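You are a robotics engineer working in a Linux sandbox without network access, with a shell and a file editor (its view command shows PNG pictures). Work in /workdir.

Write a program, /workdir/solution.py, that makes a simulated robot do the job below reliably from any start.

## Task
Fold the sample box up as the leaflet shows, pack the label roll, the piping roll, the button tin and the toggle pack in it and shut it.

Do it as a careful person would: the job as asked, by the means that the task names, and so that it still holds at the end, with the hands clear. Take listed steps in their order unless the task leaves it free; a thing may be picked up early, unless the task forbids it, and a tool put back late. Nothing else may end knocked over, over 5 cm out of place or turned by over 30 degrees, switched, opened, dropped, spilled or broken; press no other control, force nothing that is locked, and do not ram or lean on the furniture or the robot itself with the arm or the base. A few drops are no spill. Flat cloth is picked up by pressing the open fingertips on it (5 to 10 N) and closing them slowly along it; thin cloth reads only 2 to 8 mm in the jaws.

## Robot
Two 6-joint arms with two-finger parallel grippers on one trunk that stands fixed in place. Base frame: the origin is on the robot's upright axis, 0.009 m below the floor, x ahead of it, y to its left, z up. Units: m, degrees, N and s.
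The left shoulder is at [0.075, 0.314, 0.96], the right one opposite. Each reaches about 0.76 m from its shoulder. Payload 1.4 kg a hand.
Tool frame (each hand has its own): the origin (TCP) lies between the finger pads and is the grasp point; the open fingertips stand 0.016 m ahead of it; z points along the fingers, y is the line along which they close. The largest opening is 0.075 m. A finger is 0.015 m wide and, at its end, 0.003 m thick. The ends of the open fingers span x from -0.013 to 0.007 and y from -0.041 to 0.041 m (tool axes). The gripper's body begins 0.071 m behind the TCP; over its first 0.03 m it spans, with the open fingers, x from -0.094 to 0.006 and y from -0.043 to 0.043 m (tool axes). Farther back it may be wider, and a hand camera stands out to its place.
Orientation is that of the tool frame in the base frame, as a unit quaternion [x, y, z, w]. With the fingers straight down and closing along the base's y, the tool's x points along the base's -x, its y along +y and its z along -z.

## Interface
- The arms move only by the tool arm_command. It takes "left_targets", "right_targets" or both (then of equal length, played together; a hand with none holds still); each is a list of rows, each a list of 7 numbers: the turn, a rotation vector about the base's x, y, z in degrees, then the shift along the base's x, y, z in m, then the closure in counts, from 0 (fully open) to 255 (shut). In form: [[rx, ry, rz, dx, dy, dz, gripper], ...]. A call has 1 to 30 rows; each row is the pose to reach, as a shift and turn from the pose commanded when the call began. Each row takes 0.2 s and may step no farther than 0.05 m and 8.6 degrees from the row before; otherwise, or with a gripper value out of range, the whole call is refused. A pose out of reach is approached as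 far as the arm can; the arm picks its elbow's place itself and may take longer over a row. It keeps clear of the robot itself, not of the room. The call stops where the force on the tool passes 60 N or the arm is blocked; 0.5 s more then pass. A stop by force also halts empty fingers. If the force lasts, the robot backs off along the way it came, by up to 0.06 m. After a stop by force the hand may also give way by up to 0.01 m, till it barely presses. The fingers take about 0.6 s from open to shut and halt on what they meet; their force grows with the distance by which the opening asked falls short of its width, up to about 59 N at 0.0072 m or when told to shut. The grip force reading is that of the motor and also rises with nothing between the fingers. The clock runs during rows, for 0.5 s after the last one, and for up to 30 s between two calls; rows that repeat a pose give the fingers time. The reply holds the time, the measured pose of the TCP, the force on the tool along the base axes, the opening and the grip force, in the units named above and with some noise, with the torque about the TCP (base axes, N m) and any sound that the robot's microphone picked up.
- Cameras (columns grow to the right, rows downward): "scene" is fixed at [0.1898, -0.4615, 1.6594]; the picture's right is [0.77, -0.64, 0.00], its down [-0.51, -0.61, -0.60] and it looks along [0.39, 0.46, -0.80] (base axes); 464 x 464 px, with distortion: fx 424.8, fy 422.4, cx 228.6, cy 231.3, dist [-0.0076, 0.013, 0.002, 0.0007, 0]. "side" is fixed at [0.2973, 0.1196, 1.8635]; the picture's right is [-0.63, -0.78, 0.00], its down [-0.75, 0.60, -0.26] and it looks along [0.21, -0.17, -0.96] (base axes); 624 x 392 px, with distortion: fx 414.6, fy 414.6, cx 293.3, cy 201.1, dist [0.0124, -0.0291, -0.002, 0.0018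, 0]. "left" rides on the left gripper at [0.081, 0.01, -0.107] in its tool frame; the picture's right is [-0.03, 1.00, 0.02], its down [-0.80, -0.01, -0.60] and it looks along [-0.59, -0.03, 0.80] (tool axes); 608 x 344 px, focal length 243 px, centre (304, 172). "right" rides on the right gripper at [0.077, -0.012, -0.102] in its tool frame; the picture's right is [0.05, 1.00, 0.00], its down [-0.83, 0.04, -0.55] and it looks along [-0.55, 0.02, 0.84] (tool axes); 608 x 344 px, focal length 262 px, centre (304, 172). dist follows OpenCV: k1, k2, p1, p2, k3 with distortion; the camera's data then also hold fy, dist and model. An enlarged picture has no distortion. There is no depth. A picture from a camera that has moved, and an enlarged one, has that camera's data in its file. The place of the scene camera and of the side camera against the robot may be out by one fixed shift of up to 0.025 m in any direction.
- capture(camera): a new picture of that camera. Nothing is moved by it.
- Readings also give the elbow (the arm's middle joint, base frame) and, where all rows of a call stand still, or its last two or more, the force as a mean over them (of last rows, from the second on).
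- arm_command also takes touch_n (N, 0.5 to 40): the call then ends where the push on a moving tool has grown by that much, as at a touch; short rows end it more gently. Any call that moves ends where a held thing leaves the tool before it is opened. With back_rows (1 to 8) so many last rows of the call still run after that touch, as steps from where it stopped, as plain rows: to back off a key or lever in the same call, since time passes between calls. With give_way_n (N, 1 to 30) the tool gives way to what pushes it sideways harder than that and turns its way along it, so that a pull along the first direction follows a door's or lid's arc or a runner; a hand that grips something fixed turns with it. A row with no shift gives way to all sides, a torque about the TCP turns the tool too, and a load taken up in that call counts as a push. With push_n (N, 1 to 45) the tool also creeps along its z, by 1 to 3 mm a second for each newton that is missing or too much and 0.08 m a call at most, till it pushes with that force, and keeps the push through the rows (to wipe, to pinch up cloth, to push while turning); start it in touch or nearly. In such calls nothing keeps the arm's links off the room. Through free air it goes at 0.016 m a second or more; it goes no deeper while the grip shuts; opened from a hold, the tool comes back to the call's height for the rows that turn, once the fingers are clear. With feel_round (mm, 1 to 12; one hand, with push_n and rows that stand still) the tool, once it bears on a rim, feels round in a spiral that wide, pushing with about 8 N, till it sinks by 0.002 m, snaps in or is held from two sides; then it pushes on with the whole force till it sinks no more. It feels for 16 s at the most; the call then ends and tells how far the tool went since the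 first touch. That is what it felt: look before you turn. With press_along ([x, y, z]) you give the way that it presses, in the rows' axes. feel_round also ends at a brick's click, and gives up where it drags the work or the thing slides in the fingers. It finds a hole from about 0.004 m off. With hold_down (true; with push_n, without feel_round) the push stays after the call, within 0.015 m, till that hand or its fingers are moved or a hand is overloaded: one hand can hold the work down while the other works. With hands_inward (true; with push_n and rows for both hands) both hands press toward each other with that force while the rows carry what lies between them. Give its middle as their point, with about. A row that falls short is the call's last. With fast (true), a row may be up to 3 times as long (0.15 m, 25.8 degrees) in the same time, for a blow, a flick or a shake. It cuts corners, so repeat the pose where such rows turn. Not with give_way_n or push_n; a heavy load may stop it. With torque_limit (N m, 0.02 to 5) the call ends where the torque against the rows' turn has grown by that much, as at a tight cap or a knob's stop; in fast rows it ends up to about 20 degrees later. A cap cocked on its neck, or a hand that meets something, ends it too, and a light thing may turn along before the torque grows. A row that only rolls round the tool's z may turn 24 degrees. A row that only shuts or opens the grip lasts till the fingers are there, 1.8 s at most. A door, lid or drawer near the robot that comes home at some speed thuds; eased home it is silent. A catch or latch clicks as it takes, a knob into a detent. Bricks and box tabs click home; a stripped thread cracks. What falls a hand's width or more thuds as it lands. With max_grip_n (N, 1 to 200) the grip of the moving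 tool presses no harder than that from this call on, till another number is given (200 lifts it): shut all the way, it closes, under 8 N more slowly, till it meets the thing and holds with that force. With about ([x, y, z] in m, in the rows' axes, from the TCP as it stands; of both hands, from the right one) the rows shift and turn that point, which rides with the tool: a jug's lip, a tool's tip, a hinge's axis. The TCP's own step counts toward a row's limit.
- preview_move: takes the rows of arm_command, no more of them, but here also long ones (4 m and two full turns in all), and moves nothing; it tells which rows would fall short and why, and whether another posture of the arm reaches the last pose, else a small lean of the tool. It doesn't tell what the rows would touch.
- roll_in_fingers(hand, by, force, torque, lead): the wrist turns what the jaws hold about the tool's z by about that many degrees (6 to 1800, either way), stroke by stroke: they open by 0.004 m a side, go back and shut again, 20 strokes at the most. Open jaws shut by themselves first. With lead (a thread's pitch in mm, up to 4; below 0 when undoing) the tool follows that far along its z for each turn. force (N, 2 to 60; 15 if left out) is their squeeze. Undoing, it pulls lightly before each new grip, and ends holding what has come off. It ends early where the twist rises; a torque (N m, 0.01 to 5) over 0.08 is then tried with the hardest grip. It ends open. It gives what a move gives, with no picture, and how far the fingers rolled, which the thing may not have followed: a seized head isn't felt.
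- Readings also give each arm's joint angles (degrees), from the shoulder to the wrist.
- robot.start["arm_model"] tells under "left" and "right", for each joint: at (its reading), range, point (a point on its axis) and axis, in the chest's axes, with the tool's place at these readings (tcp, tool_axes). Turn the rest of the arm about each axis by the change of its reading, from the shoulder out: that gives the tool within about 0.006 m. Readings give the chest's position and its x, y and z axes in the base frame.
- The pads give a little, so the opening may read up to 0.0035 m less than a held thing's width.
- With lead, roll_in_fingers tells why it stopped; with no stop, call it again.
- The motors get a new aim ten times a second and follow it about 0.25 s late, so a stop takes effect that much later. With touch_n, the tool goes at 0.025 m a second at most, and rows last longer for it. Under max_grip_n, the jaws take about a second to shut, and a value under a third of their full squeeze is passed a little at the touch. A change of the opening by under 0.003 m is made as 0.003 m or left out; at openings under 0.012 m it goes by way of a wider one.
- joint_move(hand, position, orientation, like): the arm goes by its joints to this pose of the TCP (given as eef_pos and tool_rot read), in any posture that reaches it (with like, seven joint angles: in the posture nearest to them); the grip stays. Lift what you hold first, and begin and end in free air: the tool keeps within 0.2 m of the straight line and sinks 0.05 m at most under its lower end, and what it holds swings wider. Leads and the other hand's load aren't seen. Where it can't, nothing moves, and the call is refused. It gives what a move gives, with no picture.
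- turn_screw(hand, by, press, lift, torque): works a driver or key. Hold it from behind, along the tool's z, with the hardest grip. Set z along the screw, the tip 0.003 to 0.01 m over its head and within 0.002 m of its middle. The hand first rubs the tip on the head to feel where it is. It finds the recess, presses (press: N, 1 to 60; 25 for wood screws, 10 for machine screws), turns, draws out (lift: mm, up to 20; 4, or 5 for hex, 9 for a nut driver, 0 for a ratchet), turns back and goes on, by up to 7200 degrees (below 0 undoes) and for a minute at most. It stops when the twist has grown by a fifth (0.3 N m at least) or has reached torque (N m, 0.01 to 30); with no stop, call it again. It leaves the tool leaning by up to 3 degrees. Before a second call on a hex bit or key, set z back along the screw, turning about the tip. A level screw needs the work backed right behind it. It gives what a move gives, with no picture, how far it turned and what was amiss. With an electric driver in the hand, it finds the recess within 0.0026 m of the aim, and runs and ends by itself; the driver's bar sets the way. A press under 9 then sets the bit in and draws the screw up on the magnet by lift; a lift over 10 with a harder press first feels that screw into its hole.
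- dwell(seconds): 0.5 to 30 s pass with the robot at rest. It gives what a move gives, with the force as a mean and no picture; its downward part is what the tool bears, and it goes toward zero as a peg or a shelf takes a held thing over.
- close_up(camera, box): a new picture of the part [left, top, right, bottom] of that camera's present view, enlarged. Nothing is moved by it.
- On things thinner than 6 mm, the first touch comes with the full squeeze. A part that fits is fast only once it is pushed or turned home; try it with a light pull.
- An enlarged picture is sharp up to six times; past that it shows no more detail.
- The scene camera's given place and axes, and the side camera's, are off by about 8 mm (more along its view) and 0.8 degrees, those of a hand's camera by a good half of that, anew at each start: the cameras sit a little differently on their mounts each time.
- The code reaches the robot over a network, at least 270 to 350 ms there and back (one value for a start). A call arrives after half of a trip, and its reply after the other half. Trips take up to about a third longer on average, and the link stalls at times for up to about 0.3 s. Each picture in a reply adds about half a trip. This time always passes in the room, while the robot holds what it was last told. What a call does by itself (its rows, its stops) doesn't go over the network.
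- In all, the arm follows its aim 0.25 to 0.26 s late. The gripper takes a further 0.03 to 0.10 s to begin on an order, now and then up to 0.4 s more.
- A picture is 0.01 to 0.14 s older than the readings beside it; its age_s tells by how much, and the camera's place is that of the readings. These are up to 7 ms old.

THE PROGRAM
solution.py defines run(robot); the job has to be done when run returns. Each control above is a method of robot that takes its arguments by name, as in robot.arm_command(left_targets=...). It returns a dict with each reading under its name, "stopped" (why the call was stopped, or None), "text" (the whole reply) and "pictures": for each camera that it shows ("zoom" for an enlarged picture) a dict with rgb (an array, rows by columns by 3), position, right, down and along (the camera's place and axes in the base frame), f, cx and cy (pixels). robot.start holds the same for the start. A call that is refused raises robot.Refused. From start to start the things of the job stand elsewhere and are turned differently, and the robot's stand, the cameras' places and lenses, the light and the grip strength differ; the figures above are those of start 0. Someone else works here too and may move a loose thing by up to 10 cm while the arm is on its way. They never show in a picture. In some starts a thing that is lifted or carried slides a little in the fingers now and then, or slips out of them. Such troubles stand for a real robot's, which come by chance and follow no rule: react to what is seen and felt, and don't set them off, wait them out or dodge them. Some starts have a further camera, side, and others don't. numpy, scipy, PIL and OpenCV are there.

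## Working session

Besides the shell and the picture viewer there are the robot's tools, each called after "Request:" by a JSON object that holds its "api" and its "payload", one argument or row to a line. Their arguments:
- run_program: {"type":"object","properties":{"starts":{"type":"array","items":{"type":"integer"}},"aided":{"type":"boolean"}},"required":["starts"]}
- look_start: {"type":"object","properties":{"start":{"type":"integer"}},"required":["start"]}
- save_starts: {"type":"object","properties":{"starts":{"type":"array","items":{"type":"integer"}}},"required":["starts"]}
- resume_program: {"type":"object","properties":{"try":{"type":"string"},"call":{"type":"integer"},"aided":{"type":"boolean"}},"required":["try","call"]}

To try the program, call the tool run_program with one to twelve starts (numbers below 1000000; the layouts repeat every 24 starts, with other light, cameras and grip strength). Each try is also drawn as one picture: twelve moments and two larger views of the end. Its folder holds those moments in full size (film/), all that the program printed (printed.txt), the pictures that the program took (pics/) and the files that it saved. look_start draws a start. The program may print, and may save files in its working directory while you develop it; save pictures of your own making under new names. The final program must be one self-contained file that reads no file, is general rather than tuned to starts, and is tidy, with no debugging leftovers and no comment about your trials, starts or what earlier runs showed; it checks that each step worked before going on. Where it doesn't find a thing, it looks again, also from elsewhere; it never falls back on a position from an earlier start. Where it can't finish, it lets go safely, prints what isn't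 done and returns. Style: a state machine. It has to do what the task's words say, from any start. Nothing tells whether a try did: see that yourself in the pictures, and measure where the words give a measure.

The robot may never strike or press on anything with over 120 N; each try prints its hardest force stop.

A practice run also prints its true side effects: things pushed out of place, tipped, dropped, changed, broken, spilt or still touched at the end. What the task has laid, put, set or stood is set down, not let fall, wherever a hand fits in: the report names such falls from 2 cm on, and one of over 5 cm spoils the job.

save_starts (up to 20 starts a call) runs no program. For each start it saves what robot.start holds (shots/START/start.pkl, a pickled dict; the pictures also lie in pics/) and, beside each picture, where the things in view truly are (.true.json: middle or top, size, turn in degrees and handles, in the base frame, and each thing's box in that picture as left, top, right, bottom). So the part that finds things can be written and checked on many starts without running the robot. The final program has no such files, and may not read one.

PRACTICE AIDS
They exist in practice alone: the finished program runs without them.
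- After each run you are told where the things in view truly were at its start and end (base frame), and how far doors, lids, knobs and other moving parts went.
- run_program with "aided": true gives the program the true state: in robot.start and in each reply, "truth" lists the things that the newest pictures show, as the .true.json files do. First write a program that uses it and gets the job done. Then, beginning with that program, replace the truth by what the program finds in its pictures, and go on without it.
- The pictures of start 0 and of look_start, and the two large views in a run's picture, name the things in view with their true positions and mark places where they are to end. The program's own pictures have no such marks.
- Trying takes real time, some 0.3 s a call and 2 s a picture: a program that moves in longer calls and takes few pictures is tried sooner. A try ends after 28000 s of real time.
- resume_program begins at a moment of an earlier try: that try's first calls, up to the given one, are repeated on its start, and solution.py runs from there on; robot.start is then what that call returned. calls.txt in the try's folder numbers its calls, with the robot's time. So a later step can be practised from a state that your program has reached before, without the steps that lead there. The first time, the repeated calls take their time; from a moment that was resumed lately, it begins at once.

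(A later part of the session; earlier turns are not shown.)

```bash
cd /workdir && cat src/f_job.py
```

```text
# ---------------------------------------------------------------- where the fingers go, in the box frame

DIP, ROLL, PITCH = -3.5, 30, 45
FLAT = 10  # a panel that rests lower than this has to be taken from the very table
SPRING_BACK = 0.58  # the part of a bend that a crease keeps
END = {"front": -1, "back": 1}
EAR_BEND = {"front": 151, "back": 156}
LOCKED = {"front wall": 90, "wall top": 86, "inner wall": 93,
          **{f"{flank} {fold}": 89 for flank in FLANK for fold in ("side", "front ear")}}
TUCKING = [(62, 74, 15), (66, 74, 8), (67, 76, 3.5), (68, 85, 3.5), (69, 95, 3.5), (70, 104, 3.5), (73, 104, 3.5),
           (76, 104, 3.5), (78, 102, 3.5)]


def crease_way(fold, facing, tilt, inset, roll, gap=WIDE, press=0, shove=0):
    """One fingertip stands inset from the fold's crease; the other lies outward of it, lifted by the roll."""
    panel = PANELS[fold]
    target = way(vec(-inset, -16 * facing * abs(panel.outward[1]), HALF_CARD),
                 attitude(90 * facing, tilt, -facing * roll), gap, vec(-shove, 0, -press), vec(4, facing * gap / 2, 16))
    return framed(pose(panel.hinge, rot(bearing(*panel.outward[:2]) * Z)), target)


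def plan_stroke(length, inset, angle, furthest):
    """The rolls and the openings of a stroke at a panel, and the angle that it should reach.

    The panel's edge clings to the outer finger and rolls along with it; the jaws close a little too much, which
    keeps up their squeeze. Once the panel is steep enough to slide along the finger, they push it right over.
    """
    rolls = np.linspace(DIP if angle < FLAT else 0, ROLL, 15)
    excess = np.interp(rolls, [1, 22], [7, 16] if angle < FLAT else [3, 6])
    slopes = np.degrees(np.arcsin(np.minimum(1, sin(angle) + inset * sin(rolls) / length)))
    tightest = inset * sin(furthest) / sin(furthest - rolls)
    gaps = np.maximum(inset * cos(rolls) + length * cos(slopes) - excess, tightest)
    if slopes[-1] < 68:
        return rolls, gaps, ROLL + slopes[-1] - 10
    return np.r_[rolls, [ROLL] * 5], np.r_[gaps, np.linspace(gaps[-1], tightest[-1], 5)], furthest


def crease_vantage(fold, facing, tilt, angle):
    """From here the panel's edge shows against the table, in a place that tells its angle."""
    return raised(crease_way(fold, facing, tilt, np.interp(angle, [25, 80], [-15, 145]), 0), 65)


def crease_needs(hand, *stance):
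    return {hand: [crease_way(*stance, *settings, press=30) for settings in ((20, -3, WIDE), (40, ROLL, 20))]
            + [crease_vantage(*stance, angle) for angle in (0, 90)]}


def ear_way(flank, end, angle, gap):
    """The fingers lie on both faces of an ear of a raised side."""
    sense, onward = FLANK[flank], END[end]
    reach, twist, first_tilt = (20, max(angle, 25), 0) if end == "front" else (27, angle, 18)
    tilt = np.interp(angle, [40, 75, 110, 145], [first_tilt, 11, 11, 0])
    return way(vec(88.5 * sense, 68.3 * onward, 22) + reach * vec(-sense * sin(angle), onward * cos(angle), 0),
               attitude(onward * (90 + sense * twist), tilt), gap)


def pitch_way(pitch):
    """The fingers lie on both faces of the left side, with the box pitched forward about its front crease."""
    hinge = PANELS["front wall"].hinge
    return framed(pose(hinge, rot(pitch * X)) @ pose(-hinge), way(vec(-87, -35, 8), attitude(90)))


def front_place(wall, top):
    """Where to push the inner wall: close to the wall's top at first, so that the lower crease there gives first."""
    angles = wall, min(top, 85), max(top - 85, 0)
    under = folded("inner wall", vec(46, -169, -HALF_CARD), *angles) - vec(0, 4, 20)
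    behind = folded("inner wall", vec(46, np.interp(top, [40, 90], [-149, -153]), -2.5), *angles)
    return under + np.clip((wall + top - 85) / 12, 0, 1) * (behind - under)


def front_way(wall, top, push=ZERO, heading=180, gap=0, lean=0):
    """The finger that will come down inside the box lies against the inner wall."""
    return way(front_place(wall, top), attitude(heading, 27, lean), gap, push, TIP - gap / 2 * Y)


def corner_way(wall, top, x, z, push=ZERO):
    """One finger lies against the inner wall and the other is at x and z, by the right side."""
    place = front_place(wall, top)
    span = vec(x - place[0], place[2] - z)
    return way(place, attitude(100, 27, bearing(*span)), norm(span), push, TIP + vec(-3, norm(span) / 2, 0))


def pinch_way(gap, height, press=0):
    """One finger lies on the outside of the front wall, the other this far inward of it."""
    return way(vec(46, gap - 74, height), attitude(180, 27), gap, -press * Z, TIP - gap / 2 * Y)


def flap_way(wall, flap, gap, pull=0):
    """The fingers lie on both faces of the raised flap and keep the lid stretched."""
    return way(folded("flap", 264 * Y, wall, 0, flap), attitude(0, 27, wall + flap - 86), gap,
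               rot(wall * X) @ vec(0, pull, 0.3 * pull))


def lid_way(wall, lid, reach, off=0):
    """The fingertips lie against the lid's outside, this far above its crease."""
    return way(folded("lid", vec(0, 118.3 + reach, -3.5), wall, lid) + off * Y,
               attitude(0, 10, -np.interp(wall + lid, [60, 120, 180], [62, 35, 30])), 0)


def tuck_way(lid, flap, off):
    return way(folded("flap", vec(0, 265.5, -off), 90, lid, flap), attitude(0, 5, 55), 0)


def packing_ways(hand, thing, column, tilt):
    """A thing's way over the wall to its place: the left hand fills the back row, the right hand the front row."""
    if thing == "toggle pack":
        down, y, heading = (22, 28, 0) if hand == "left" else (-22, -22, 180)
    else:
        down, y, heading = (24, 37, -90) if hand == "left" else (-23, -25, 90)
    x, entry = 35.5 * column, (-145, down) if hand == "left" else (40, -125)
    axes = attitude(heading, np.clip(tilt, *((-9, -5) if heading == -90 else (-10, 25))))
    return [way(place, axes) for place in vec([*entry, 62], [x, down, 62], [x, down, 10], [x, y, 6.5])]


# ----------------------------------------------------------------------------------------- the job

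STATES = ("survey", "clear_table", "fold_sides", "fold_ears", "fold_front", "fold_wings", "fold_flap", "raise_back",
          "pack", "shut")
MOST_ROUNDS, MOST_TROUBLES = 45, 8  # in any one state


class Job(Bench):
    """The state machine: each state does one piece of the work, or sees that it is done, and names the next."""

    def survey(self):
        """find the box and the things"""
        self.look_round()
        return "clear_table"

    def clear_table(self):
        """make room for the box"""
        ordered = sorted(THINGS, key=lambda thing: self.things[thing].place[1])
        for hand, index in (("right", 0), ("right", 1), ("left", 3), ("left", 2)):
            if self.put_aside(hand, ordered[index]):
                return "clear_table"
        return "fold_sides"

    def fold_sides(self):
        """fold up the sides"""
        return "fold_sides" if self.crease_any(("right side", "left side"), 79, 146, LID_AWAY) else "fold_ears"

    def fold_ears(self):
        """fold in the ears"""
        holders, needs = {}, {}
        ends = {flank: [end for end in END if self.belief.angle(f"{flank} {end} ear") < 80] for flank in FLANK}
        for flank in filter(ends.get, FLANK):
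            holder = holders[flank] = way(vec(-50 * FLANK[flank], 12, HALF_CARD), attitude(90, 3, -24 * FLANK[flank]), 0, -12 * Z)
            ways = [raised(ear_way(flank, end, angle, 5), height) for end in ends[flank]
                    for angle, height in ((0, 0), (0, 55), (25, 0), (50, 0), (86, 55), (120, 0), (EAR_BEND[end], 0))]
            needs[flank] = {OTHER[flank]: [holder, raised(holder, 80)], flank: ways,
                            "both": [{OTHER[flank]: holder, flank: target} for target in ways]}
        if not needs:
            return "fold_front"
        flank = max(needs, key=lambda flank: self.ease_of(needs[flank]))
        if self.bring(needs[flank], LID_AWAY):
            self.hold(OTHER[flank], holders[flank])
            for end in ends[flank]:
                self.bend_ear(flank, end)
            self.arms.park(flank)
            self.visit(OTHER[flank], raised(holders[flank], 80))
        return "fold_ears"

    def fold_front(self):
        """fold up the front wall and roll it over the ears till its tabs click"""
        holder = way(vec(-87, 28, 22), attitude(90), 0, vec(0, -2, -20))
        presser = way(vec(-65, -67, 49), attitude(90, 4, -65), 0, -16 * Z)
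        pitching = [pitch_way(pitch) for pitch in range(0, PITCH + 1, 3)]
        rolling = [front_way(90, 20), corner_way(87, 55, 87, 32), front_way(88, 95, gap=60, lean=10), pinch_way(34, 6)]
        needs = {"left": [holder, raised(holder, 70), presser, raised(pitching[0], 84), pitching[-1]],
                 "right": [shifted(front_way(20, 0), vec(0, -16, z)) for z in (0, 60)] + rolling,
                 "both": [{"left": holder, "right": target} for target in rolling]}
        if not self.bring(needs, LID_AWAY):
            return "fold_front"
        if self.belief.angle("front wall") < 17:
            self.press_front(pitching)
            return "fold_front"
        self.arms.park("right")
        self.take("left", raised(holder, 0), 200)
        self.work({"left": [holder]})
        self.arms.heard = ""
        self.tip_front()
        self.pinch_front()
        self.work({"left": [raised(holder, 0)]})
        self.arms.jaws("left", 25)
        self.work({"left": [shifted(holder, shift)._replace(gap=25) for shift in vec([-3, 0, 45], [-50, 0, 55])]})
        self.lock_front(presser)
        return "fold_wings"

    def fold_wings(self):
        """fold up the lid's wings"""
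        return "fold_wings" if self.crease_any(("right wing", "left wing"), 90, 170, LID_ASLANT) else "fold_flap"

    def fold_flap(self):
        """fold up the lid's flap"""
        return "fold_flap" if self.crease_any(("flap",), 64, 125, LID_LEFT) else "raise_back"

    def raise_back(self):
        """fold up the back wall"""
        belief = self.belief
        wall, lid = belief.angle("back wall"), belief.angle("lid")
        if wall > 38:
            return "pack"
        holder = way(vec(0, 5, HALF_CARD), attitude(0, 10, 32), 0, -22 * Z)
        lifter = [flap_way(0, 74, 0), flap_way(60, 70, 0), lid_way(25, 0, 85, 110), lid_way(94, 30, 25)]
        if self.bring({"right": [holder], "left": lifter}, LID_LEFT):
            self.hold("right", holder)
            if wall < 10:
                self.lift_lid()
            else:
                self.push_lid((wall + 20, lid + 22, 50), (94, lid + 22, 25))
                self.arms.wait(4)
                self.work({"left": [lid_way(step, lid + 15, 25, 10) for step in np.linspace(85, 50, 5)]}, step=8)
                self.work({"left": [lid_way(50, lid + 15, 25, 110), raised(lid_way(50, 15, 25, 140), 60)]})
            self.visit("right", shifted(holder, vec(0, -45, 85)))
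            self.look("left")
        return "raise_back"

    def pack(self):
        """pack the things"""
        for thing, seen in list(self.things.items()):
            place = turned(seen.place - self.belief.mean[:2], -self.belief.mean[3])
            if outside_box(place, (80, 65)) < 0:
                self.packed.append(place)
                del self.things[thing]
        if not self.things:
            return "shut"
        hand, first = "left" if len(self.packed) < 2 else "right", len(self.packed) % 2 == 0
        nearest = sorted(self.things, key=lambda thing: -SIDE[hand] * self.things[thing].place[1])
        thing = min(nearest[:1 + first], key=THINGS.index)
        needs = {each: [target for column in (1, -1) for target in packing_ways(each, THINGS[0], column, 4)]
                 + packing_ways(each, "toggle pack", -SIDE[each], 4) for each in SIDE}
        if not self.packed and not self.bring(needs, LID_ASLANT):
            return "pack"

        def room(column):
            place = apply(packing_ways(hand, thing, column, 0)[-1].tool, TIP)[:2]
            return min([55, *(norm(place - taken) for taken in self.packed)])

        column = -SIDE[hand] if thing == "toggle pack" else max((SIDE[hand], -SIDE[hand]), key=room)
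        entry, above = packing_ways(hand, thing, column, 4)[:2]
        if first:
            self.visit_alone(hand, raised(entry, 20))
        tilt = self.pick(hand, thing, -7 if hand == "left" and thing != "toggle pack" else 4)
        self.put(hand, thing, self.on_box({hand: packing_ways(hand, thing, column, tilt)})[hand])
        self.work({hand: [raised(above, 15), raised(entry, 20)]})
        self.belief.loosen(3, 2)
        self.look(hand)
        return "pack"

    def shut(self):
        """shut the lid"""
        arms, belief = self.arms, self.belief
        wall, lid = belief.angle("back wall"), belief.angle("lid")
        if wall > 80 and wall + lid > 174:
            return None
        stop, press = way(vec(0, -77, 32), attitude(0, 5, 45), 0), way(vec(0, -50, 49), attitude(0, 5, 35), 0, -10 * Z)
        if not self.bring({"right": [stop, tuck_way(62, 74, 15), tuck_way(78, 102, 0), press],
                           "left": [lid_way(wall, lid, 35, 110), lid_way(90, 30, 35), lid_way(90, 90, 35)]}, LID_LEFT):
            return "shut"

        self.visit_alone("right", shifted(stop, vec(0, -35, 45)))
        self.work({"right": [shifted(stop, -18 * Y), stop]}, step=12)
        self.push_lid((90, max(lid, 25), 35), (90, 62, 35))
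        self.work({"right": [way(place, attitude(0, 5, 55)) for place in vec([0, -100, 45], [0, -95, 100])]})
        arms.follow(self.on_box({"left": [lid_way(90, step[0], 35) for step in TUCKING],
                                 "right": [tuck_way(*step) for step in TUCKING]}), 8)
        self.work({"right": [*(way(place, attitude(0, 5, 55)) for place in vec([0, -85, 70], [0, -70, 105])),
                             shifted(press, vec(0, 5, 50))]})
        self.work({"right": [raised(press, 0), press]}, step=6)
        arms.wait(5)
        self.work({"left": [raised(lid_way(90, 90, 35), 25), raised(lid_way(90, 90, 35, 110), 60)]})
        self.work({"right": [raised(press, 0), shifted(press, vec(0, -10, 30)), shifted(press, vec(0, -90, 40))]}, step=12)
        arms.wait(3)
        belief.loosen(5, 3)
        belief.expect("back wall", 86, 10)
        belief.expect("lid", 92, 15)
        for hand in SIDE:
            self.look(hand)
        return "shut"

    def crease_any(self, folds, enough, furthest, usual):
        """Works on one of these folds that does not yet rest at enough degrees. Tells whether there was one."""
        belief = self.belief
        folds = [fold for fold in folds if belief.angle(fold) < enough]
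        if not folds:
            return False

        def merit(option, boxes=None):
            return min(self.ease_of(crease_needs(*option), boxes), 14) - abs(option[3] - 8) / 5

        options = list(product(SIDE, folds, (1, -1), (8, 0, 16, 24)))
        best = max(options, key=lambda option: merit(option) + belief.angle(option[1]) / 10 * (merit(option) > 0))
        if merit(best) < EASY:
            usual = usual if self.raised_sides() else vec(*usual[:2], belief.mean[3])
            best = max(options, key=lambda option: merit(option, self.boxes_at(usual)))
            if not self.bring(crease_needs(*best), usual):
                return True
        self.crease(best[0], best[1:], furthest)
        return True

    def crease(self, hand, stance, furthest):
        """Bends a panel further up: one finger pins its neighbour down, the other takes its edge and rolls over."""
        arms, belief, fold = self.arms, self.belief, stance[0]
        vantage = crease_vantage(*stance, belief.angle(fold))
        if norm(change_between(arms.here(hand).tool, belief.box @ vantage.tool)) > 40:
            self.visit_alone(hand, vantage)
        panel, angle = PANELS[fold], np.clip(belief.angle(fold), 0, 90)
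        inset = min(68 - panel.length * cos(angle), 0.85 * panel.length * sin(furthest - ROLL) / sin(ROLL))
        dip, press, shove = (DIP, 36, 6) if angle < FLAT else (0, 27, 4)

        def at(*settings):
            return crease_way(*stance, inset, *settings)

        self.work({hand: [raised(at(0), height) for height in (60, panel.length * sin(angle) + 12)]})
        self.work({hand: [at(dip + 1), at(dip + 1, WIDE, 4)]}, step=6)
        inset = (panel.hinge - apply(inv(belief.box) @ arms.here(hand).tool, at(0).point)) @ panel.outward
        rolls, gaps, reached = plan_stroke(panel.length, inset, angle, furthest)
        belief.loosen(4, 2)
        belief.expect(fold, SPRING_BACK * reached, 10)
        self.work({hand: [at(dip, WIDE, press), *(at(dip, gap, press, 4) for gap in np.arange(gaps[0], WIDE - 2, 3.5)[::-1])]})
        self.work({hand: [at(roll, gap, press, shove) for roll, gap in zip(rolls, gaps)]})
        arms.wait(5)
        opening = [at(ROLL, *step) for step in np.linspace((gaps[-1], press), (WIDE, 15), 7)]
        self.work({hand: [*opening, at(ROLL - 4), raised(at(10), 25), raised(at(0), 60),
                          crease_vantage(*stance, belief.angle(fold))]})
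        self.look(hand)

    def bend_ear(self, flank, end):
        """Twists an ear far enough inward, loosely between the fingers, for it to spring back square."""
        arms, hand, fold, furthest = self.arms, flank, f"{flank} {end} ear", EAR_BEND[end]
        angle = self.belief.angle(fold)

        def sweep(start, finish):
            return [ear_way(flank, end, step, 5) for step in np.linspace(start, finish, 9)]

        self.visit(hand, raised(ear_way(flank, end, angle, 40), 55))
        self.work({hand: [ear_way(flank, end, angle, 40)]}, step=12)
        taken = max(angle, 25 * (end == "front"))
        self.work({hand: [ear_way(flank, end, *step) for step in np.linspace((angle, 40), (taken, 5), 6)]
                   + sweep(taken, furthest)})
        gripped = 1 < arms.jaws(hand, 0, 15) < 6
        arms.wait(4)
        arms.jaws(hand, 5)
        off = ear_way(flank, end, 86, 30)
        self.work({hand: [*sweep(furthest, 86), off, off, raised(off, 55)]})
        if not gripped:
            raise Trouble(f"the {fold} is not between the fingers")
        self.belief.expect(fold, SPRING_BACK * furthest, 2)
        self.belief.loosen(2, 2)

    def press_front(self, pitching):
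        """Pitches the box forward by a side, so that the table starts the front wall's fold."""
        self.arms.park("right")
        self.take("left", pitching[0], 50)
        self.belief.expect("front wall", SPRING_BACK * PITCH - 4, 6)
        self.belief.loosen(6, 3)
        self.work({"left": [grip._replace(push=-5 * Z) for grip in pitching]})
        self.arms.wait(4)
        self.work({"left": pitching[::-1]})
        self.release("left", pitching[0])

    def tip_front(self):
        """Raises the front wall and tips its top in over the ears, which lie low enough only under upright sides."""
        arms, belief = self.arms, self.belief
        wall, top = belief.angle("front wall"), belief.angle("wall top") + belief.angle("inner wall")
        start = front_way(wall, top, Y)
        self.visit("right", shifted(start, vec(0, -16, 60)))
        for fold in ("front wall", "wall top", "inner wall"):
            belief.expect(fold, 45, 14)
        self.work({"right": [shifted(start, -16 * Y), start]}, step=10)
        rising = np.linspace((wall, top), (89, max(top, 12)), 14)
        self.work({"right": [front_way(*angles, 2 * Y) for angles in rising]}, step=5, rest=8)
        arms.follow(self.on_box({"right": [front_way(90, angle) for angle in (28, 42, 54, 62, 62)]}), 7)
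        light = vec(0, 1.5, -1.5)
        self.work({"right": [front_way(87, 55, light, heading) for heading in range(180, 99, -20)]}, step=6)
        self.work({"right": [corner_way(87, 55, x, z, light) for x, z in ((70, 68), (120, 68), (113, 34), (98, 32))]})
        self.work({"right": [corner_way(87, 55, 87, 32, light - 1.5 * X)]}, rest=4)
        arms.follow(self.on_box({"right": [corner_way(89, angle, 87, 28) for angle in (65, 78, 90, 100, 100)]}), 7)
        if self.tip_height("right") > 55:
            raise Trouble("the wall's top does not go down")

    def pinch_front(self):
        """Changes fingers on the inner wall, pushes it down and pinches it against the front wall."""
        arms, push = self.arms, vec(0, 0.5, -4.5)
        self.work({"right": [corner_way(89, 95, x, z, push) for x, z in ((102, 32), (102, 56), (74, 52), (47, 48))]})
        self.work({"right": [front_way(89, 95, push, 100, gap, 13) for gap in (0, 15, 30, 45, 60)]})
        self.work({"right": [front_way(89, 95, push, heading, 60, 13) for heading in range(120, 181, 20)]})
        self.work({"right": [front_way(89, 95, push, gap=60)]})
        arms.follow(self.on_box({"right": [front_way(89, angle, gap=58) for angle in (110, 122, 130, 130, 130)]}), 14)
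        if self.tip_height("right") > 43:
            raise Trouble("the inner wall does not go down")
        self.work({"right": [pinch_way(40, 30, 6), pinch_way(32, 22, 8)]}, step=6)
        arms.follow(self.on_box({"right": [pinch_way(*step) for step in ((29, 14), (27, 7), (26, 7))]}), 16)
        self.work({"right": [pinch_way(gap, 7, 3) for gap in (24, 20, 16, 12, 9)]})
        arms.jaws("right", 0)

    def lock_front(self, presser):
        """Presses on the wall's top and eases the pinch, so that the tabs drop into their slots."""
        arms, belief, aside = self.arms, self.belief, shifted(presser, vec(-60, 25, 25))
        self.work({"left": [aside, shifted(presser, vec(-15, 0, 15))]})
        self.work({"left": [raised(presser, 8), presser._replace(push=-2 * Z), presser]}, step=6, rest=4)
        for gap in (13, 0) * 5:
            if "click" not in arms.heard:
                arms.jaws("right", gap)
        arms.jaws("right", WIDE)
        self.work({"left": [raised(presser, 0), raised(presser, 15), aside]})
        arms.go({"right": [raised(arms.here("right"), 90)]})
        belief.loosen(5, 3)
        if "click" not in arms.heard:
            raise Trouble("the front wall's tabs did not click")
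        for fold, angle in LOCKED.items():
            belief.expect(fold, angle, 1)
        self.look("right")

    def lift_lid(self):
        """Lifts the stretched lid by its flap, so that the back wall keeps off the table."""
        arms, flap = self.arms, self.belief.angle("flap")
        self.take("left", flap_way(0, flap, AJAR), 20)
        self.belief.expect("back wall", 25, 8)
        self.belief.expect("lid", 2, 4)
        self.work({"left": [flap_way(wall, flap - wall / 6, 0, min(4, wall / 6)) for wall in np.linspace(0, 60, 21)]})
        arms.wait(4)
        self.work({"left": [flap_way(wall, flap - 5, 0) for wall in (52, 44, 36)]})
        arms.jaws("left", 40)
        self.work({"left": [shifted(flap_way(36, flap, 40), vec(0, -15, 50)), way(vec(0, 300, 170), attitude(0, 10, -30))]})

    def push_lid(self, *stages):
        """Gets under the lid near its end and pushes it up through stages: the wall's angle, the lid's, and the reach."""
        wall, lid = self.belief.angle("back wall"), self.belief.angle("lid")
        start = wall, lid, np.interp(wall + lid, [40, 65], [85, 35])
        self.visit("left", raised(lid_way(*start, 110), 40))
        self.work({"left": [lid_way(*start, off) for off in (110, 25)]})
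        self.belief.expect("back wall", 52, 10)
        self.belief.expect("lid", SPRING_BACK * stages[-1][1], 10)
        for stage in stages:
            self.arms.follow(self.on_box({"left": [lid_way(*step) for step in np.linspace(start, stage, 6)]}), 10)
            start = stage

    def recover(self):
        """Gets the hands out of whatever they were at, and finds the box afresh."""
        self.let_go()
        if self.desk is not None:
            self.find_box()


def run(robot):
    job, state, upset = Job(robot), STATES[0], False
    rounds, troubles = Counter(), Counter()
    while state and rounds[state] < MOST_ROUNDS and troubles[state] < MOST_TROUBLES:
        rounds[state] += 1
        try:
            if upset:
                job.recover()
            state, upset = getattr(job, state)(), False
        except (Trouble, robot.Refused) as trouble:
            print(f"While trying to {getattr(job, state).__doc__}: {trouble}.")
            troubles[state] += 1
            upset = True
    job.let_go()
    for undone in STATES[STATES.index(state):] if state else ():
        print(f"Not done: {getattr(job, undone).__doc__}.")
```

```bash
cd /workdir && cat src/d_motion.py src/a_base.py
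```

```text
# ------------------------------------------------------------------------------------------ moving

Way = namedtuple("Way", "tool gap push point")
Way.__doc__ = "A true pose of the tool, its opening (None: as it is) and the force that a point of it exerts."
FLEX = vec(0.1, 0.135, 0.11, 0, 0, 0)  # how much each link bends unseen, as a part of what its joint gives
MOST_LEAD = 14  # by which a joint's command may lie beyond the joint


def way(place, axes, gap=None, push=ZERO, point=TIP):
    """The way point that puts a point of the tool at a place."""
    return Way(pose(place - axes @ point, axes), gap, push, point)


def framed(frame, target):
    return target._replace(tool=frame @ target.tool, push=frame[:3, :3] @ target.push)


def shifted(target, shift):
    return target._replace(tool=pose(shift) @ target.tool, push=ZERO)


def raised(target, height):
    return shifted(target, height * Z)


def giving(hand, joints, target):
    """How far each joint gives under the way point's force."""
    angles = np.degrees(levers(hand, joints, target.point) @ target.push / JOINT_STIFFNESS)
    return angles / max(1, abs(angles).max() / MOST_LEAD)


class Arms:
    """Moves the soft arms along true poses, allowing for joint friction and for the forces wanted."""

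    def __init__(self, robot, belief):
        self.robot, self.belief = robot, belief
        self.reply = robot.start
        self.command = {hand: self.read(hand) for hand in SIDE}
        self.aim = {hand: Way(self.read(hand), WIDE, ZERO, TIP) for hand in SIDE}
        self.heard, self.stopped_at = "", {}

    def call(self, control, **arguments):
        reply = getattr(self.robot, control)(**arguments)
        self.heard += "".join(line for line in reply["text"].splitlines() if "heard" in line)
        if "left_eef_pos" in reply:
            self.reply = reply
        return reply

    def read(self, hand):
        axes = Rotation.from_quat(self.reply[hand + "_tool_rot"]).as_matrix()
        return pose(1000 * vec(*self.reply[hand + "_eef_pos"]), axes)

    def gap(self, hand):
        return 1000 * self.reply[hand + "_finger_gap"]

    def unbent(self, hand):
        """What the hand would read where it is, if its load did not bend the links."""
        joints = joints_for(hand, self.read(hand))
        return chain(hand, joints - FLEX * giving(hand, joints, self.aim[hand]))[0]

    def here(self, hand, push=ZERO):
        """The way point at which the hand is now."""
        return Way(self.belief.true_pose(hand, self.unbent(hand)), None, push, self.aim[hand].point)

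    def view(self, hand):
        return View(hand, self.call("capture", camera=hand)["pictures"][hand], self.read(hand))

    def wait(self, seconds):
        self.call("dwell", seconds=seconds)

    def jaws(self, hand, gap, force=200):
        """Opens or shuts the jaws on the spot and gives the opening that they come to."""
        self.aim[hand] = self.aim[hand]._replace(gap=gap)
        self.play([{hand: (self.command[hand], gap)}], max_grip_n=force)
        return self.gap(hand)

    def go(self, paths, step=25, turn=5, rest=1, **options):
        """Takes each hand through its way points; two hands keep time with each other."""
        aims = {hand: [self.aim[hand]] for hand in paths}
        for targets in zip(*paths.values()):
            legs = {}
            for hand, target in zip(paths, targets):
                start = aims[hand][-1]
                tool = self.belief.reading_for(hand, target.tool)
                legs[hand] = start, target._replace(tool=tool, gap=start.gap if target.gap is None else target.gap)
            count = max(max(strides(start.tool, end.tool, step, turn), int(norm(end.push - start.push) / 2.5))
                        for start, end in legs.values())
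            for (hand, (start, end)), part in product(legs.items(), np.arange(1, count + 1) / count):
                aims[hand].append(Way(blend(start.tool, end.tool, part), start.gap + part * (end.gap - start.gap),
                                      start.push + part * (end.push - start.push), end.point))
        commands = [self.commands_for(hand, path[1:]) for hand, path in aims.items()]
        rows = [dict(zip(aims, row)) for row in zip(*commands)]
        self.aim.update({hand: path[-1] for hand, path in aims.items()})
        self.play(rows + rows[-1:] * rest, **options)

    def follow(self, paths, limit):
        """Goes through way points against a load, of up to limit, that it learns from how the hands lag."""
        for targets in zip(*paths.values()):
            pushed = {}
            for hand, target in zip(paths, targets):
                aim, read = self.aim[hand], self.unbent(hand)
                arms = levers(hand, joints_for(hand, read), aim.point)
                give = 1000 * arms.T @ (arms / JOINT_STIFFNESS[:, None])
                push = aim.push + 0.7 * np.linalg.solve(give, apply(aim.tool, aim.point) - apply(read, aim.point))
                pushed[hand] = [target._replace(push=push * limit / max(limit, norm(push)))]
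            self.go(pushed, step=6)

    def commands_for(self, hand, aims):
        """The commands under which the joints come to these aims against their friction and the load."""
        commands, last, sense = [], joints_for(hand, self.read(hand)), np.zeros(6)
        least = min(0, slack(hand, self.aim[hand].tool), slack(hand, self.read(hand))) - 2
        for aim in aims:
            if slack(hand, aim.tool) < least:
                raise Trouble(f"the {hand} hand cannot reach its work")
            joints = joints_for(hand, aim.tool)
            load = giving(hand, joints, aim)
            joints += FLEX * load
            moved = abs(joints - last) > 0.1
            sense[moved], last[moved] = np.sign(joints - last)[moved], joints[moved]
            friction = vec(0.3, 0.3, 0.62, 0.5, 0.55, 0.5)
            friction += abs(weight_torques(hand, joints)) * vec(0, 0.11, 0, 0.4, 0, 0)
            lead = sense * friction + load - vec(0, 0.17, 0.13, 0, 0, 0)
            commands.append((chain(hand, np.clip(joints + lead, *JOINT_RANGE))[0], aim.gap))
        return commands

    def play(self, rows, **options):
        """Sends rows of commanded poses and openings, and takes them up again after a stop."""
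        stops = 0
        pressing = {hand: (self.command[hand], aim.gap) for hand, aim in self.aim.items() if aim.push.any()}
        while rows:
            rows = self.divided(rows, *((15, 3) if stops else (49, 7.5)))
            targets = {hand + "_targets": [self.row(hand, *row[hand]) for row in rows[:30]] for hand in rows[0]}
            reply = self.call("arm_command", **targets, **options)
            if "out of reach" in reply["text"]:
                for hand in rows[0]:
                    self.settle(hand)
                raise Trouble("an arm could not follow its path")
            if not reply["stopped"]:
                self.command.update({hand: tool for hand, (tool, _) in rows[:30][-1].items()})
                rows = rows[30:]
                continue
            stops += 1
            self.stopped_at = {hand: self.read(hand) for hand in SIDE}
            self.command.update(self.stopped_at)
            if stops > 3:
                self.aim.update({hand: Way(self.read(hand), self.aim[hand].gap, ZERO, TIP) for hand in SIDE})
                raise Trouble("an arm is blocked")
            done = next((int(word) for word in reply["stopped"].split() if word.isdigit()), 1)
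            rows = [{**pressing, **row} for row in rows[min(done, len(rows)) - 1:]]

    def divided(self, rows, step, turn):
        result, last = [], dict(self.command)
        for row in rows:
            count = max(strides(last[hand], tool, step, turn) for hand, (tool, _) in row.items())
            result += [{hand: (blend(last[hand], tool, part), gap) for hand, (tool, gap) in row.items()}
                       for part in np.arange(1, count + 1) / count]
            last = {hand: tool for hand, (tool, _) in row.items()}
        return result

    def row(self, hand, tool, gap):
        change = change_between(self.command[hand], tool)
        return np.r_[change[3:], change[:3] / 1000, 255 * np.clip(1 - gap / WIDE, 0, 1)].tolist()

    def settle(self, hand):
        """Makes the pose that the hand reads its commanded one."""
        tool = self.command[hand] = self.read(hand)
        self.aim[hand] = Way(tool, self.aim[hand].gap, ZERO, TIP)
        try:
            self.call("joint_move", hand=hand, position=(tool[:3, 3] / 1000).tolist(),
                      orientation=Rotation.from_matrix(tool[:3, :3]).as_quat().tolist())
        except self.robot.Refused:
            pass

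    def travel(self, hand, target, height=75):
        """Goes to a way point with the fingertips at least this high over the table on the way."""
        start = self.here(hand)
        ends = [raised(end, max(0, self.belief.table + height - apply(end.tool, TIP)[2])) for end in (start, target)]
        lowest = min(end.tool[2, 3] for end in ends)
        tools = [chain(hand, joints)[0] for joints in np.linspace(*[joints_for(hand, end.tool) for end in ends], 7)]
        swing = [raised(target._replace(tool=tool), max(0, lowest - tool[2, 3])) for tool in tools[1:]]
        self.go({hand: [start, ends[0], *swing, target]}, step=40, turn=7)

    def park(self, hand, height=90):
        spot = way(vec(270, 370 * SIDE[hand], self.belief.table + 185), attitude(0, -5))
        if norm(self.here(hand).tool[:3, 3] - spot.tool[:3, 3]) > 25:
            self.travel(hand, spot, height)


"""Folds a die-cut mailer box, packs four small things in it and shuts it.

Lengths are in mm, angles in degrees and forces in N; poses are 4 x 4 matrices in the base frame.
The box frame lies in the middle of the box's floor, x towards its right side and y towards its lid.
"""
from collections import Counter, namedtuple
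from contextlib import suppress
from itertools import product

import cv2
import numpy as np
from numpy.linalg import inv, norm
from scipy.ndimage import gaussian_filter1d, map_coordinates
from scipy.spatial.transform import Rotation


class Trouble(Exception):
    """A step did not go as meant."""


# ---------------------------------------------------------------------------------------- geometry

X, Y, Z = np.eye(3)
ZERO = np.zeros(3)


def vec(*values):
    return np.array(values, float)


def unit(v):
    return v / norm(v, axis=-1, keepdims=True)


def dot(a, b):
    return (a * b).sum(-1)


def sin(angle):
    return np.sin(np.radians(angle))


def cos(angle):
    return np.cos(np.radians(angle))


def bearing(x, y):
    return np.degrees(np.arctan2(y, x))


def wrap(angle):
    return (angle + 180) % 360 - 180


def rot(turn):
    """The matrix of a rotation vector."""
    return cv2.Rodrigues(np.radians(turn))[0]


def turn_of(matrix):
    return Rotation.from_matrix(matrix[:3, :3]).as_rotvec(degrees=True)


def pose(place, axes=np.eye(3)):
    result = np.eye(4)
    result[:3, :3], result[:3, 3] = axes, place
    return result


def flat_pose(x, y, z, yaw):
    """One or many level poses."""
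    rows = cos(yaw), -sin(yaw), 0, x, sin(yaw), cos(yaw), 0, y, 0, 0, 1, z, 0, 0, 0, 1
    return np.stack(np.broadcast_arrays(*rows), -1).reshape(*np.shape(x), 4, 4)


def apply(frame, points):
    return points @ frame[:3, :3].T + frame[:3, 3]


def nudge(frame, change):
    """The frame shifted by change[:3] and turned on the spot by change[3:]."""
    return pose(frame[:3, 3] + change[:3], rot(change[3:]) @ frame[:3, :3])


def change_between(start, end):
    return np.r_[end[:3, 3] - start[:3, 3], turn_of(end[:3, :3] @ start[:3, :3].T)]


def blend(start, end, part):
    return nudge(start, part * change_between(start, end))


def strides(start, end, step, turn):
    """How many steps of at most this length and turn lie between two poses."""
    change = change_between(start, end)
    return max(1, int(np.ceil(max(norm(change[:3]) / step, norm(change[3:]) / turn))))


# ---------------------------------------------------------------------------------------- the arms

SIDE = {"left": 1, "right": -1}
OTHER = {"left": "right", "right": "left"}
SHOULDER = {hand: vec(60, 300 * side, 960) for hand, side in SIDE.items()}
COLLAR, UPPER_ARM, FOREARM, WRIST, ELBOW_BEND = 20, 264, np.hypot(245, 60), 73.9, bearing(245, 60)
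WRIST_TO_TOOL = vec(44.5, 0, 166.2)
JOINT_RANGE = vec([-148, -88, 25, -88, 2, -118], [173, 118, 175, 88, 178, 118])
JOINT_STIFFNESS = vec(80, 80, 80, 10, 10, 10)  # N m / rad
FINGERS_DOWN = np.diag([-1.0, 1.0, -1.0])
BODY, BODY_MARGIN = vec(116, 828), 45  # the x and z of the trunk's front upper edge, and how far the hands keep off
TIP = vec(1, 0, 16)
WIDE = 75
HAND_CORNERS = vec(*[(x, side * y, z) for x, y, z in [(0, 41, 16), (-95, 45, -55), (100, 22, -110), (-45, 54, -170)]
                     for side in (1, -1)])
BALL_RADII = vec(21, 23, 29, 45, 18, 17, 11, 13)


def chain(hand, joints):
    """The tool's pose, and a point on the axis and the axis of each joint."""
    side = SIDE[hand]
    plane = rot(-side * joints[0] * Z)
    shoulder = SHOULDER[hand] + COLLAR * plane[:, 0]
    elbow = shoulder + UPPER_ARM * plane @ rot(joints[1] * Y)[:, 2]
    cuff = elbow + FOREARM * plane @ rot((joints[1] + joints[2] - ELBOW_BEND) * Y)[:, 2]
    link = plane @ rot(joints[1:4].sum() * Y)
    wrist = cuff + WRIST * link[:, 2]
    axes = link @ rot(-side * (joints[4] - 90) * X) @ rot(-side * joints[5] * Z)
    return (pose(wrist + axes @ WRIST_TO_TOOL, axes),
            vec(SHOULDER[hand], shoulder, elbow, cuff, wrist, wrist),
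            vec(-side * Z, plane[:, 1], plane[:, 1], plane[:, 1], -side * link[:, 0], -side * axes[:, 2]))


def wrist_of(hand, tool):
    """The wrist's place from the shoulder, its level direction from there, and the link and the hinge that bear it."""
    wrist, along = tool[..., :3, 3] - tool[..., :3, :3] @ WRIST_TO_TOOL - SHOULDER[hand], tool[..., :3, 2]
    radial = unit(wrist * [1, 1, 0])
    link = unit(dot(along, radial)[..., None] * radial + along * Z)
    return wrist, radial, link, link[..., 2:] * radial - dot(link, radial)[..., None] * Z


def joints_for(hand, tool):
    """The joint angles for one or many poses of the tool; beyond the arm's reach the elbow's is negative."""
    side, (across, closing, along) = SIDE[hand], np.moveaxis(tool[..., :3, :3], -1, 0)
    wrist, radial, link, hinge = wrist_of(hand, tool)
    normal = radial[..., [1, 0, 2]] * [-1, 1, 0]
    cuff = wrist - WRIST * link
    out, up = dot(cuff, radial) - COLLAR, cuff @ Z
    stretch = (out ** 2 + up ** 2 - UPPER_ARM ** 2 - FOREARM ** 2) / (2 * UPPER_ARM * FOREARM)
    bend = np.degrees(np.arccos(np.clip(stretch, -1, 1)))
    lift = bearing(up, out) - bearing(UPPER_ARM + FOREARM * cos(bend), FOREARM * sin(bend))
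    pitch = bearing(link @ Z, dot(link, radial)) % 360 - lift - bend - ELBOW_BEND
    elbow = np.where(stretch <= 1, bend + ELBOW_BEND, UPPER_ARM + FOREARM - np.hypot(out, up))
    return np.stack([-side * bearing(radial @ X, radial @ Y), lift, elbow, pitch,
                     90 + side * np.degrees(np.arcsin(dot(along, normal))),
                     -side * bearing(dot(hinge, across), -dot(hinge, closing))], -1)


def slack(hand, tool):
    """How far the joints stay from their stops, with 3 mm of spare reach as a degree; negative out of reach."""
    joints = joints_for(hand, tool)
    spare = (UPPER_ARM + FOREARM) * (0.996 - cos((joints[..., 2] - ELBOW_BEND) / 2))
    return np.minimum(np.minimum(joints - JOINT_RANGE[0], JOINT_RANGE[1] - joints).min(-1), spare / 3)


def balls_of(hand, tool):
    """The middles of the balls that cover the wrist's motor, the forearm's end, the gripper and its camera."""
    wrist, radial, link, hinge = wrist_of(hand, tool)
    arm = [25 * hinge, -27 * hinge, -79 * hinge, -55 * link, -WRIST * link - 70 * radial]
    gripper = [tool[..., :3, :3] @ point for point in vec([-30, 0, 86], [25, 0, 86], [135, 0, 56])]
    return SHOULDER[hand] + wrist[..., None, :] + np.stack(arm + gripper, -2)


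def space_between(left, right):
    """How far the arms stay apart with their tools at these poses."""
    offsets = balls_of("left", left)[..., None, :] - balls_of("right", right)[..., None, :, :]
    return (norm(offsets, axis=-1) - BALL_RADII - BALL_RADII[:, None]).min((-2, -1))


def levers(hand, joints, point):
    """The torque on each joint (N m) per newton at a point of the tool, one row a joint."""
    tool, pivots, axes = chain(hand, joints)
    return np.cross(axes, apply(tool, point) - pivots) / 1000


def weight_torques(hand, joints):
    tool, pivots, axes = chain(hand, joints)
    masses = [(1, 1.4, pivots[1:3].mean(0)), (2, 1.0, pivots[2:4].mean(0)), (4, 0.85, pivots[4]),
              (5, 0.6, pivots[4] + tool[:3, :3] @ vec(3, 0, 75))]
    return sum((np.arange(6) <= last) * np.cross(axes, centre - pivots)[:, 2] * -0.00981 * mass
               for last, mass, centre in masses)


def attitude(heading, tilt=0.0, lean=0.0):
    """The axes of a tool that points down, its camera looking towards the heading.

    With tilt the fingers point that way too; with lean they point to the left of it.
    """
    return rot(heading * Z) @ rot(lean * X) @ rot(-tilt * Y) @ FINGERS_DOWN
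```

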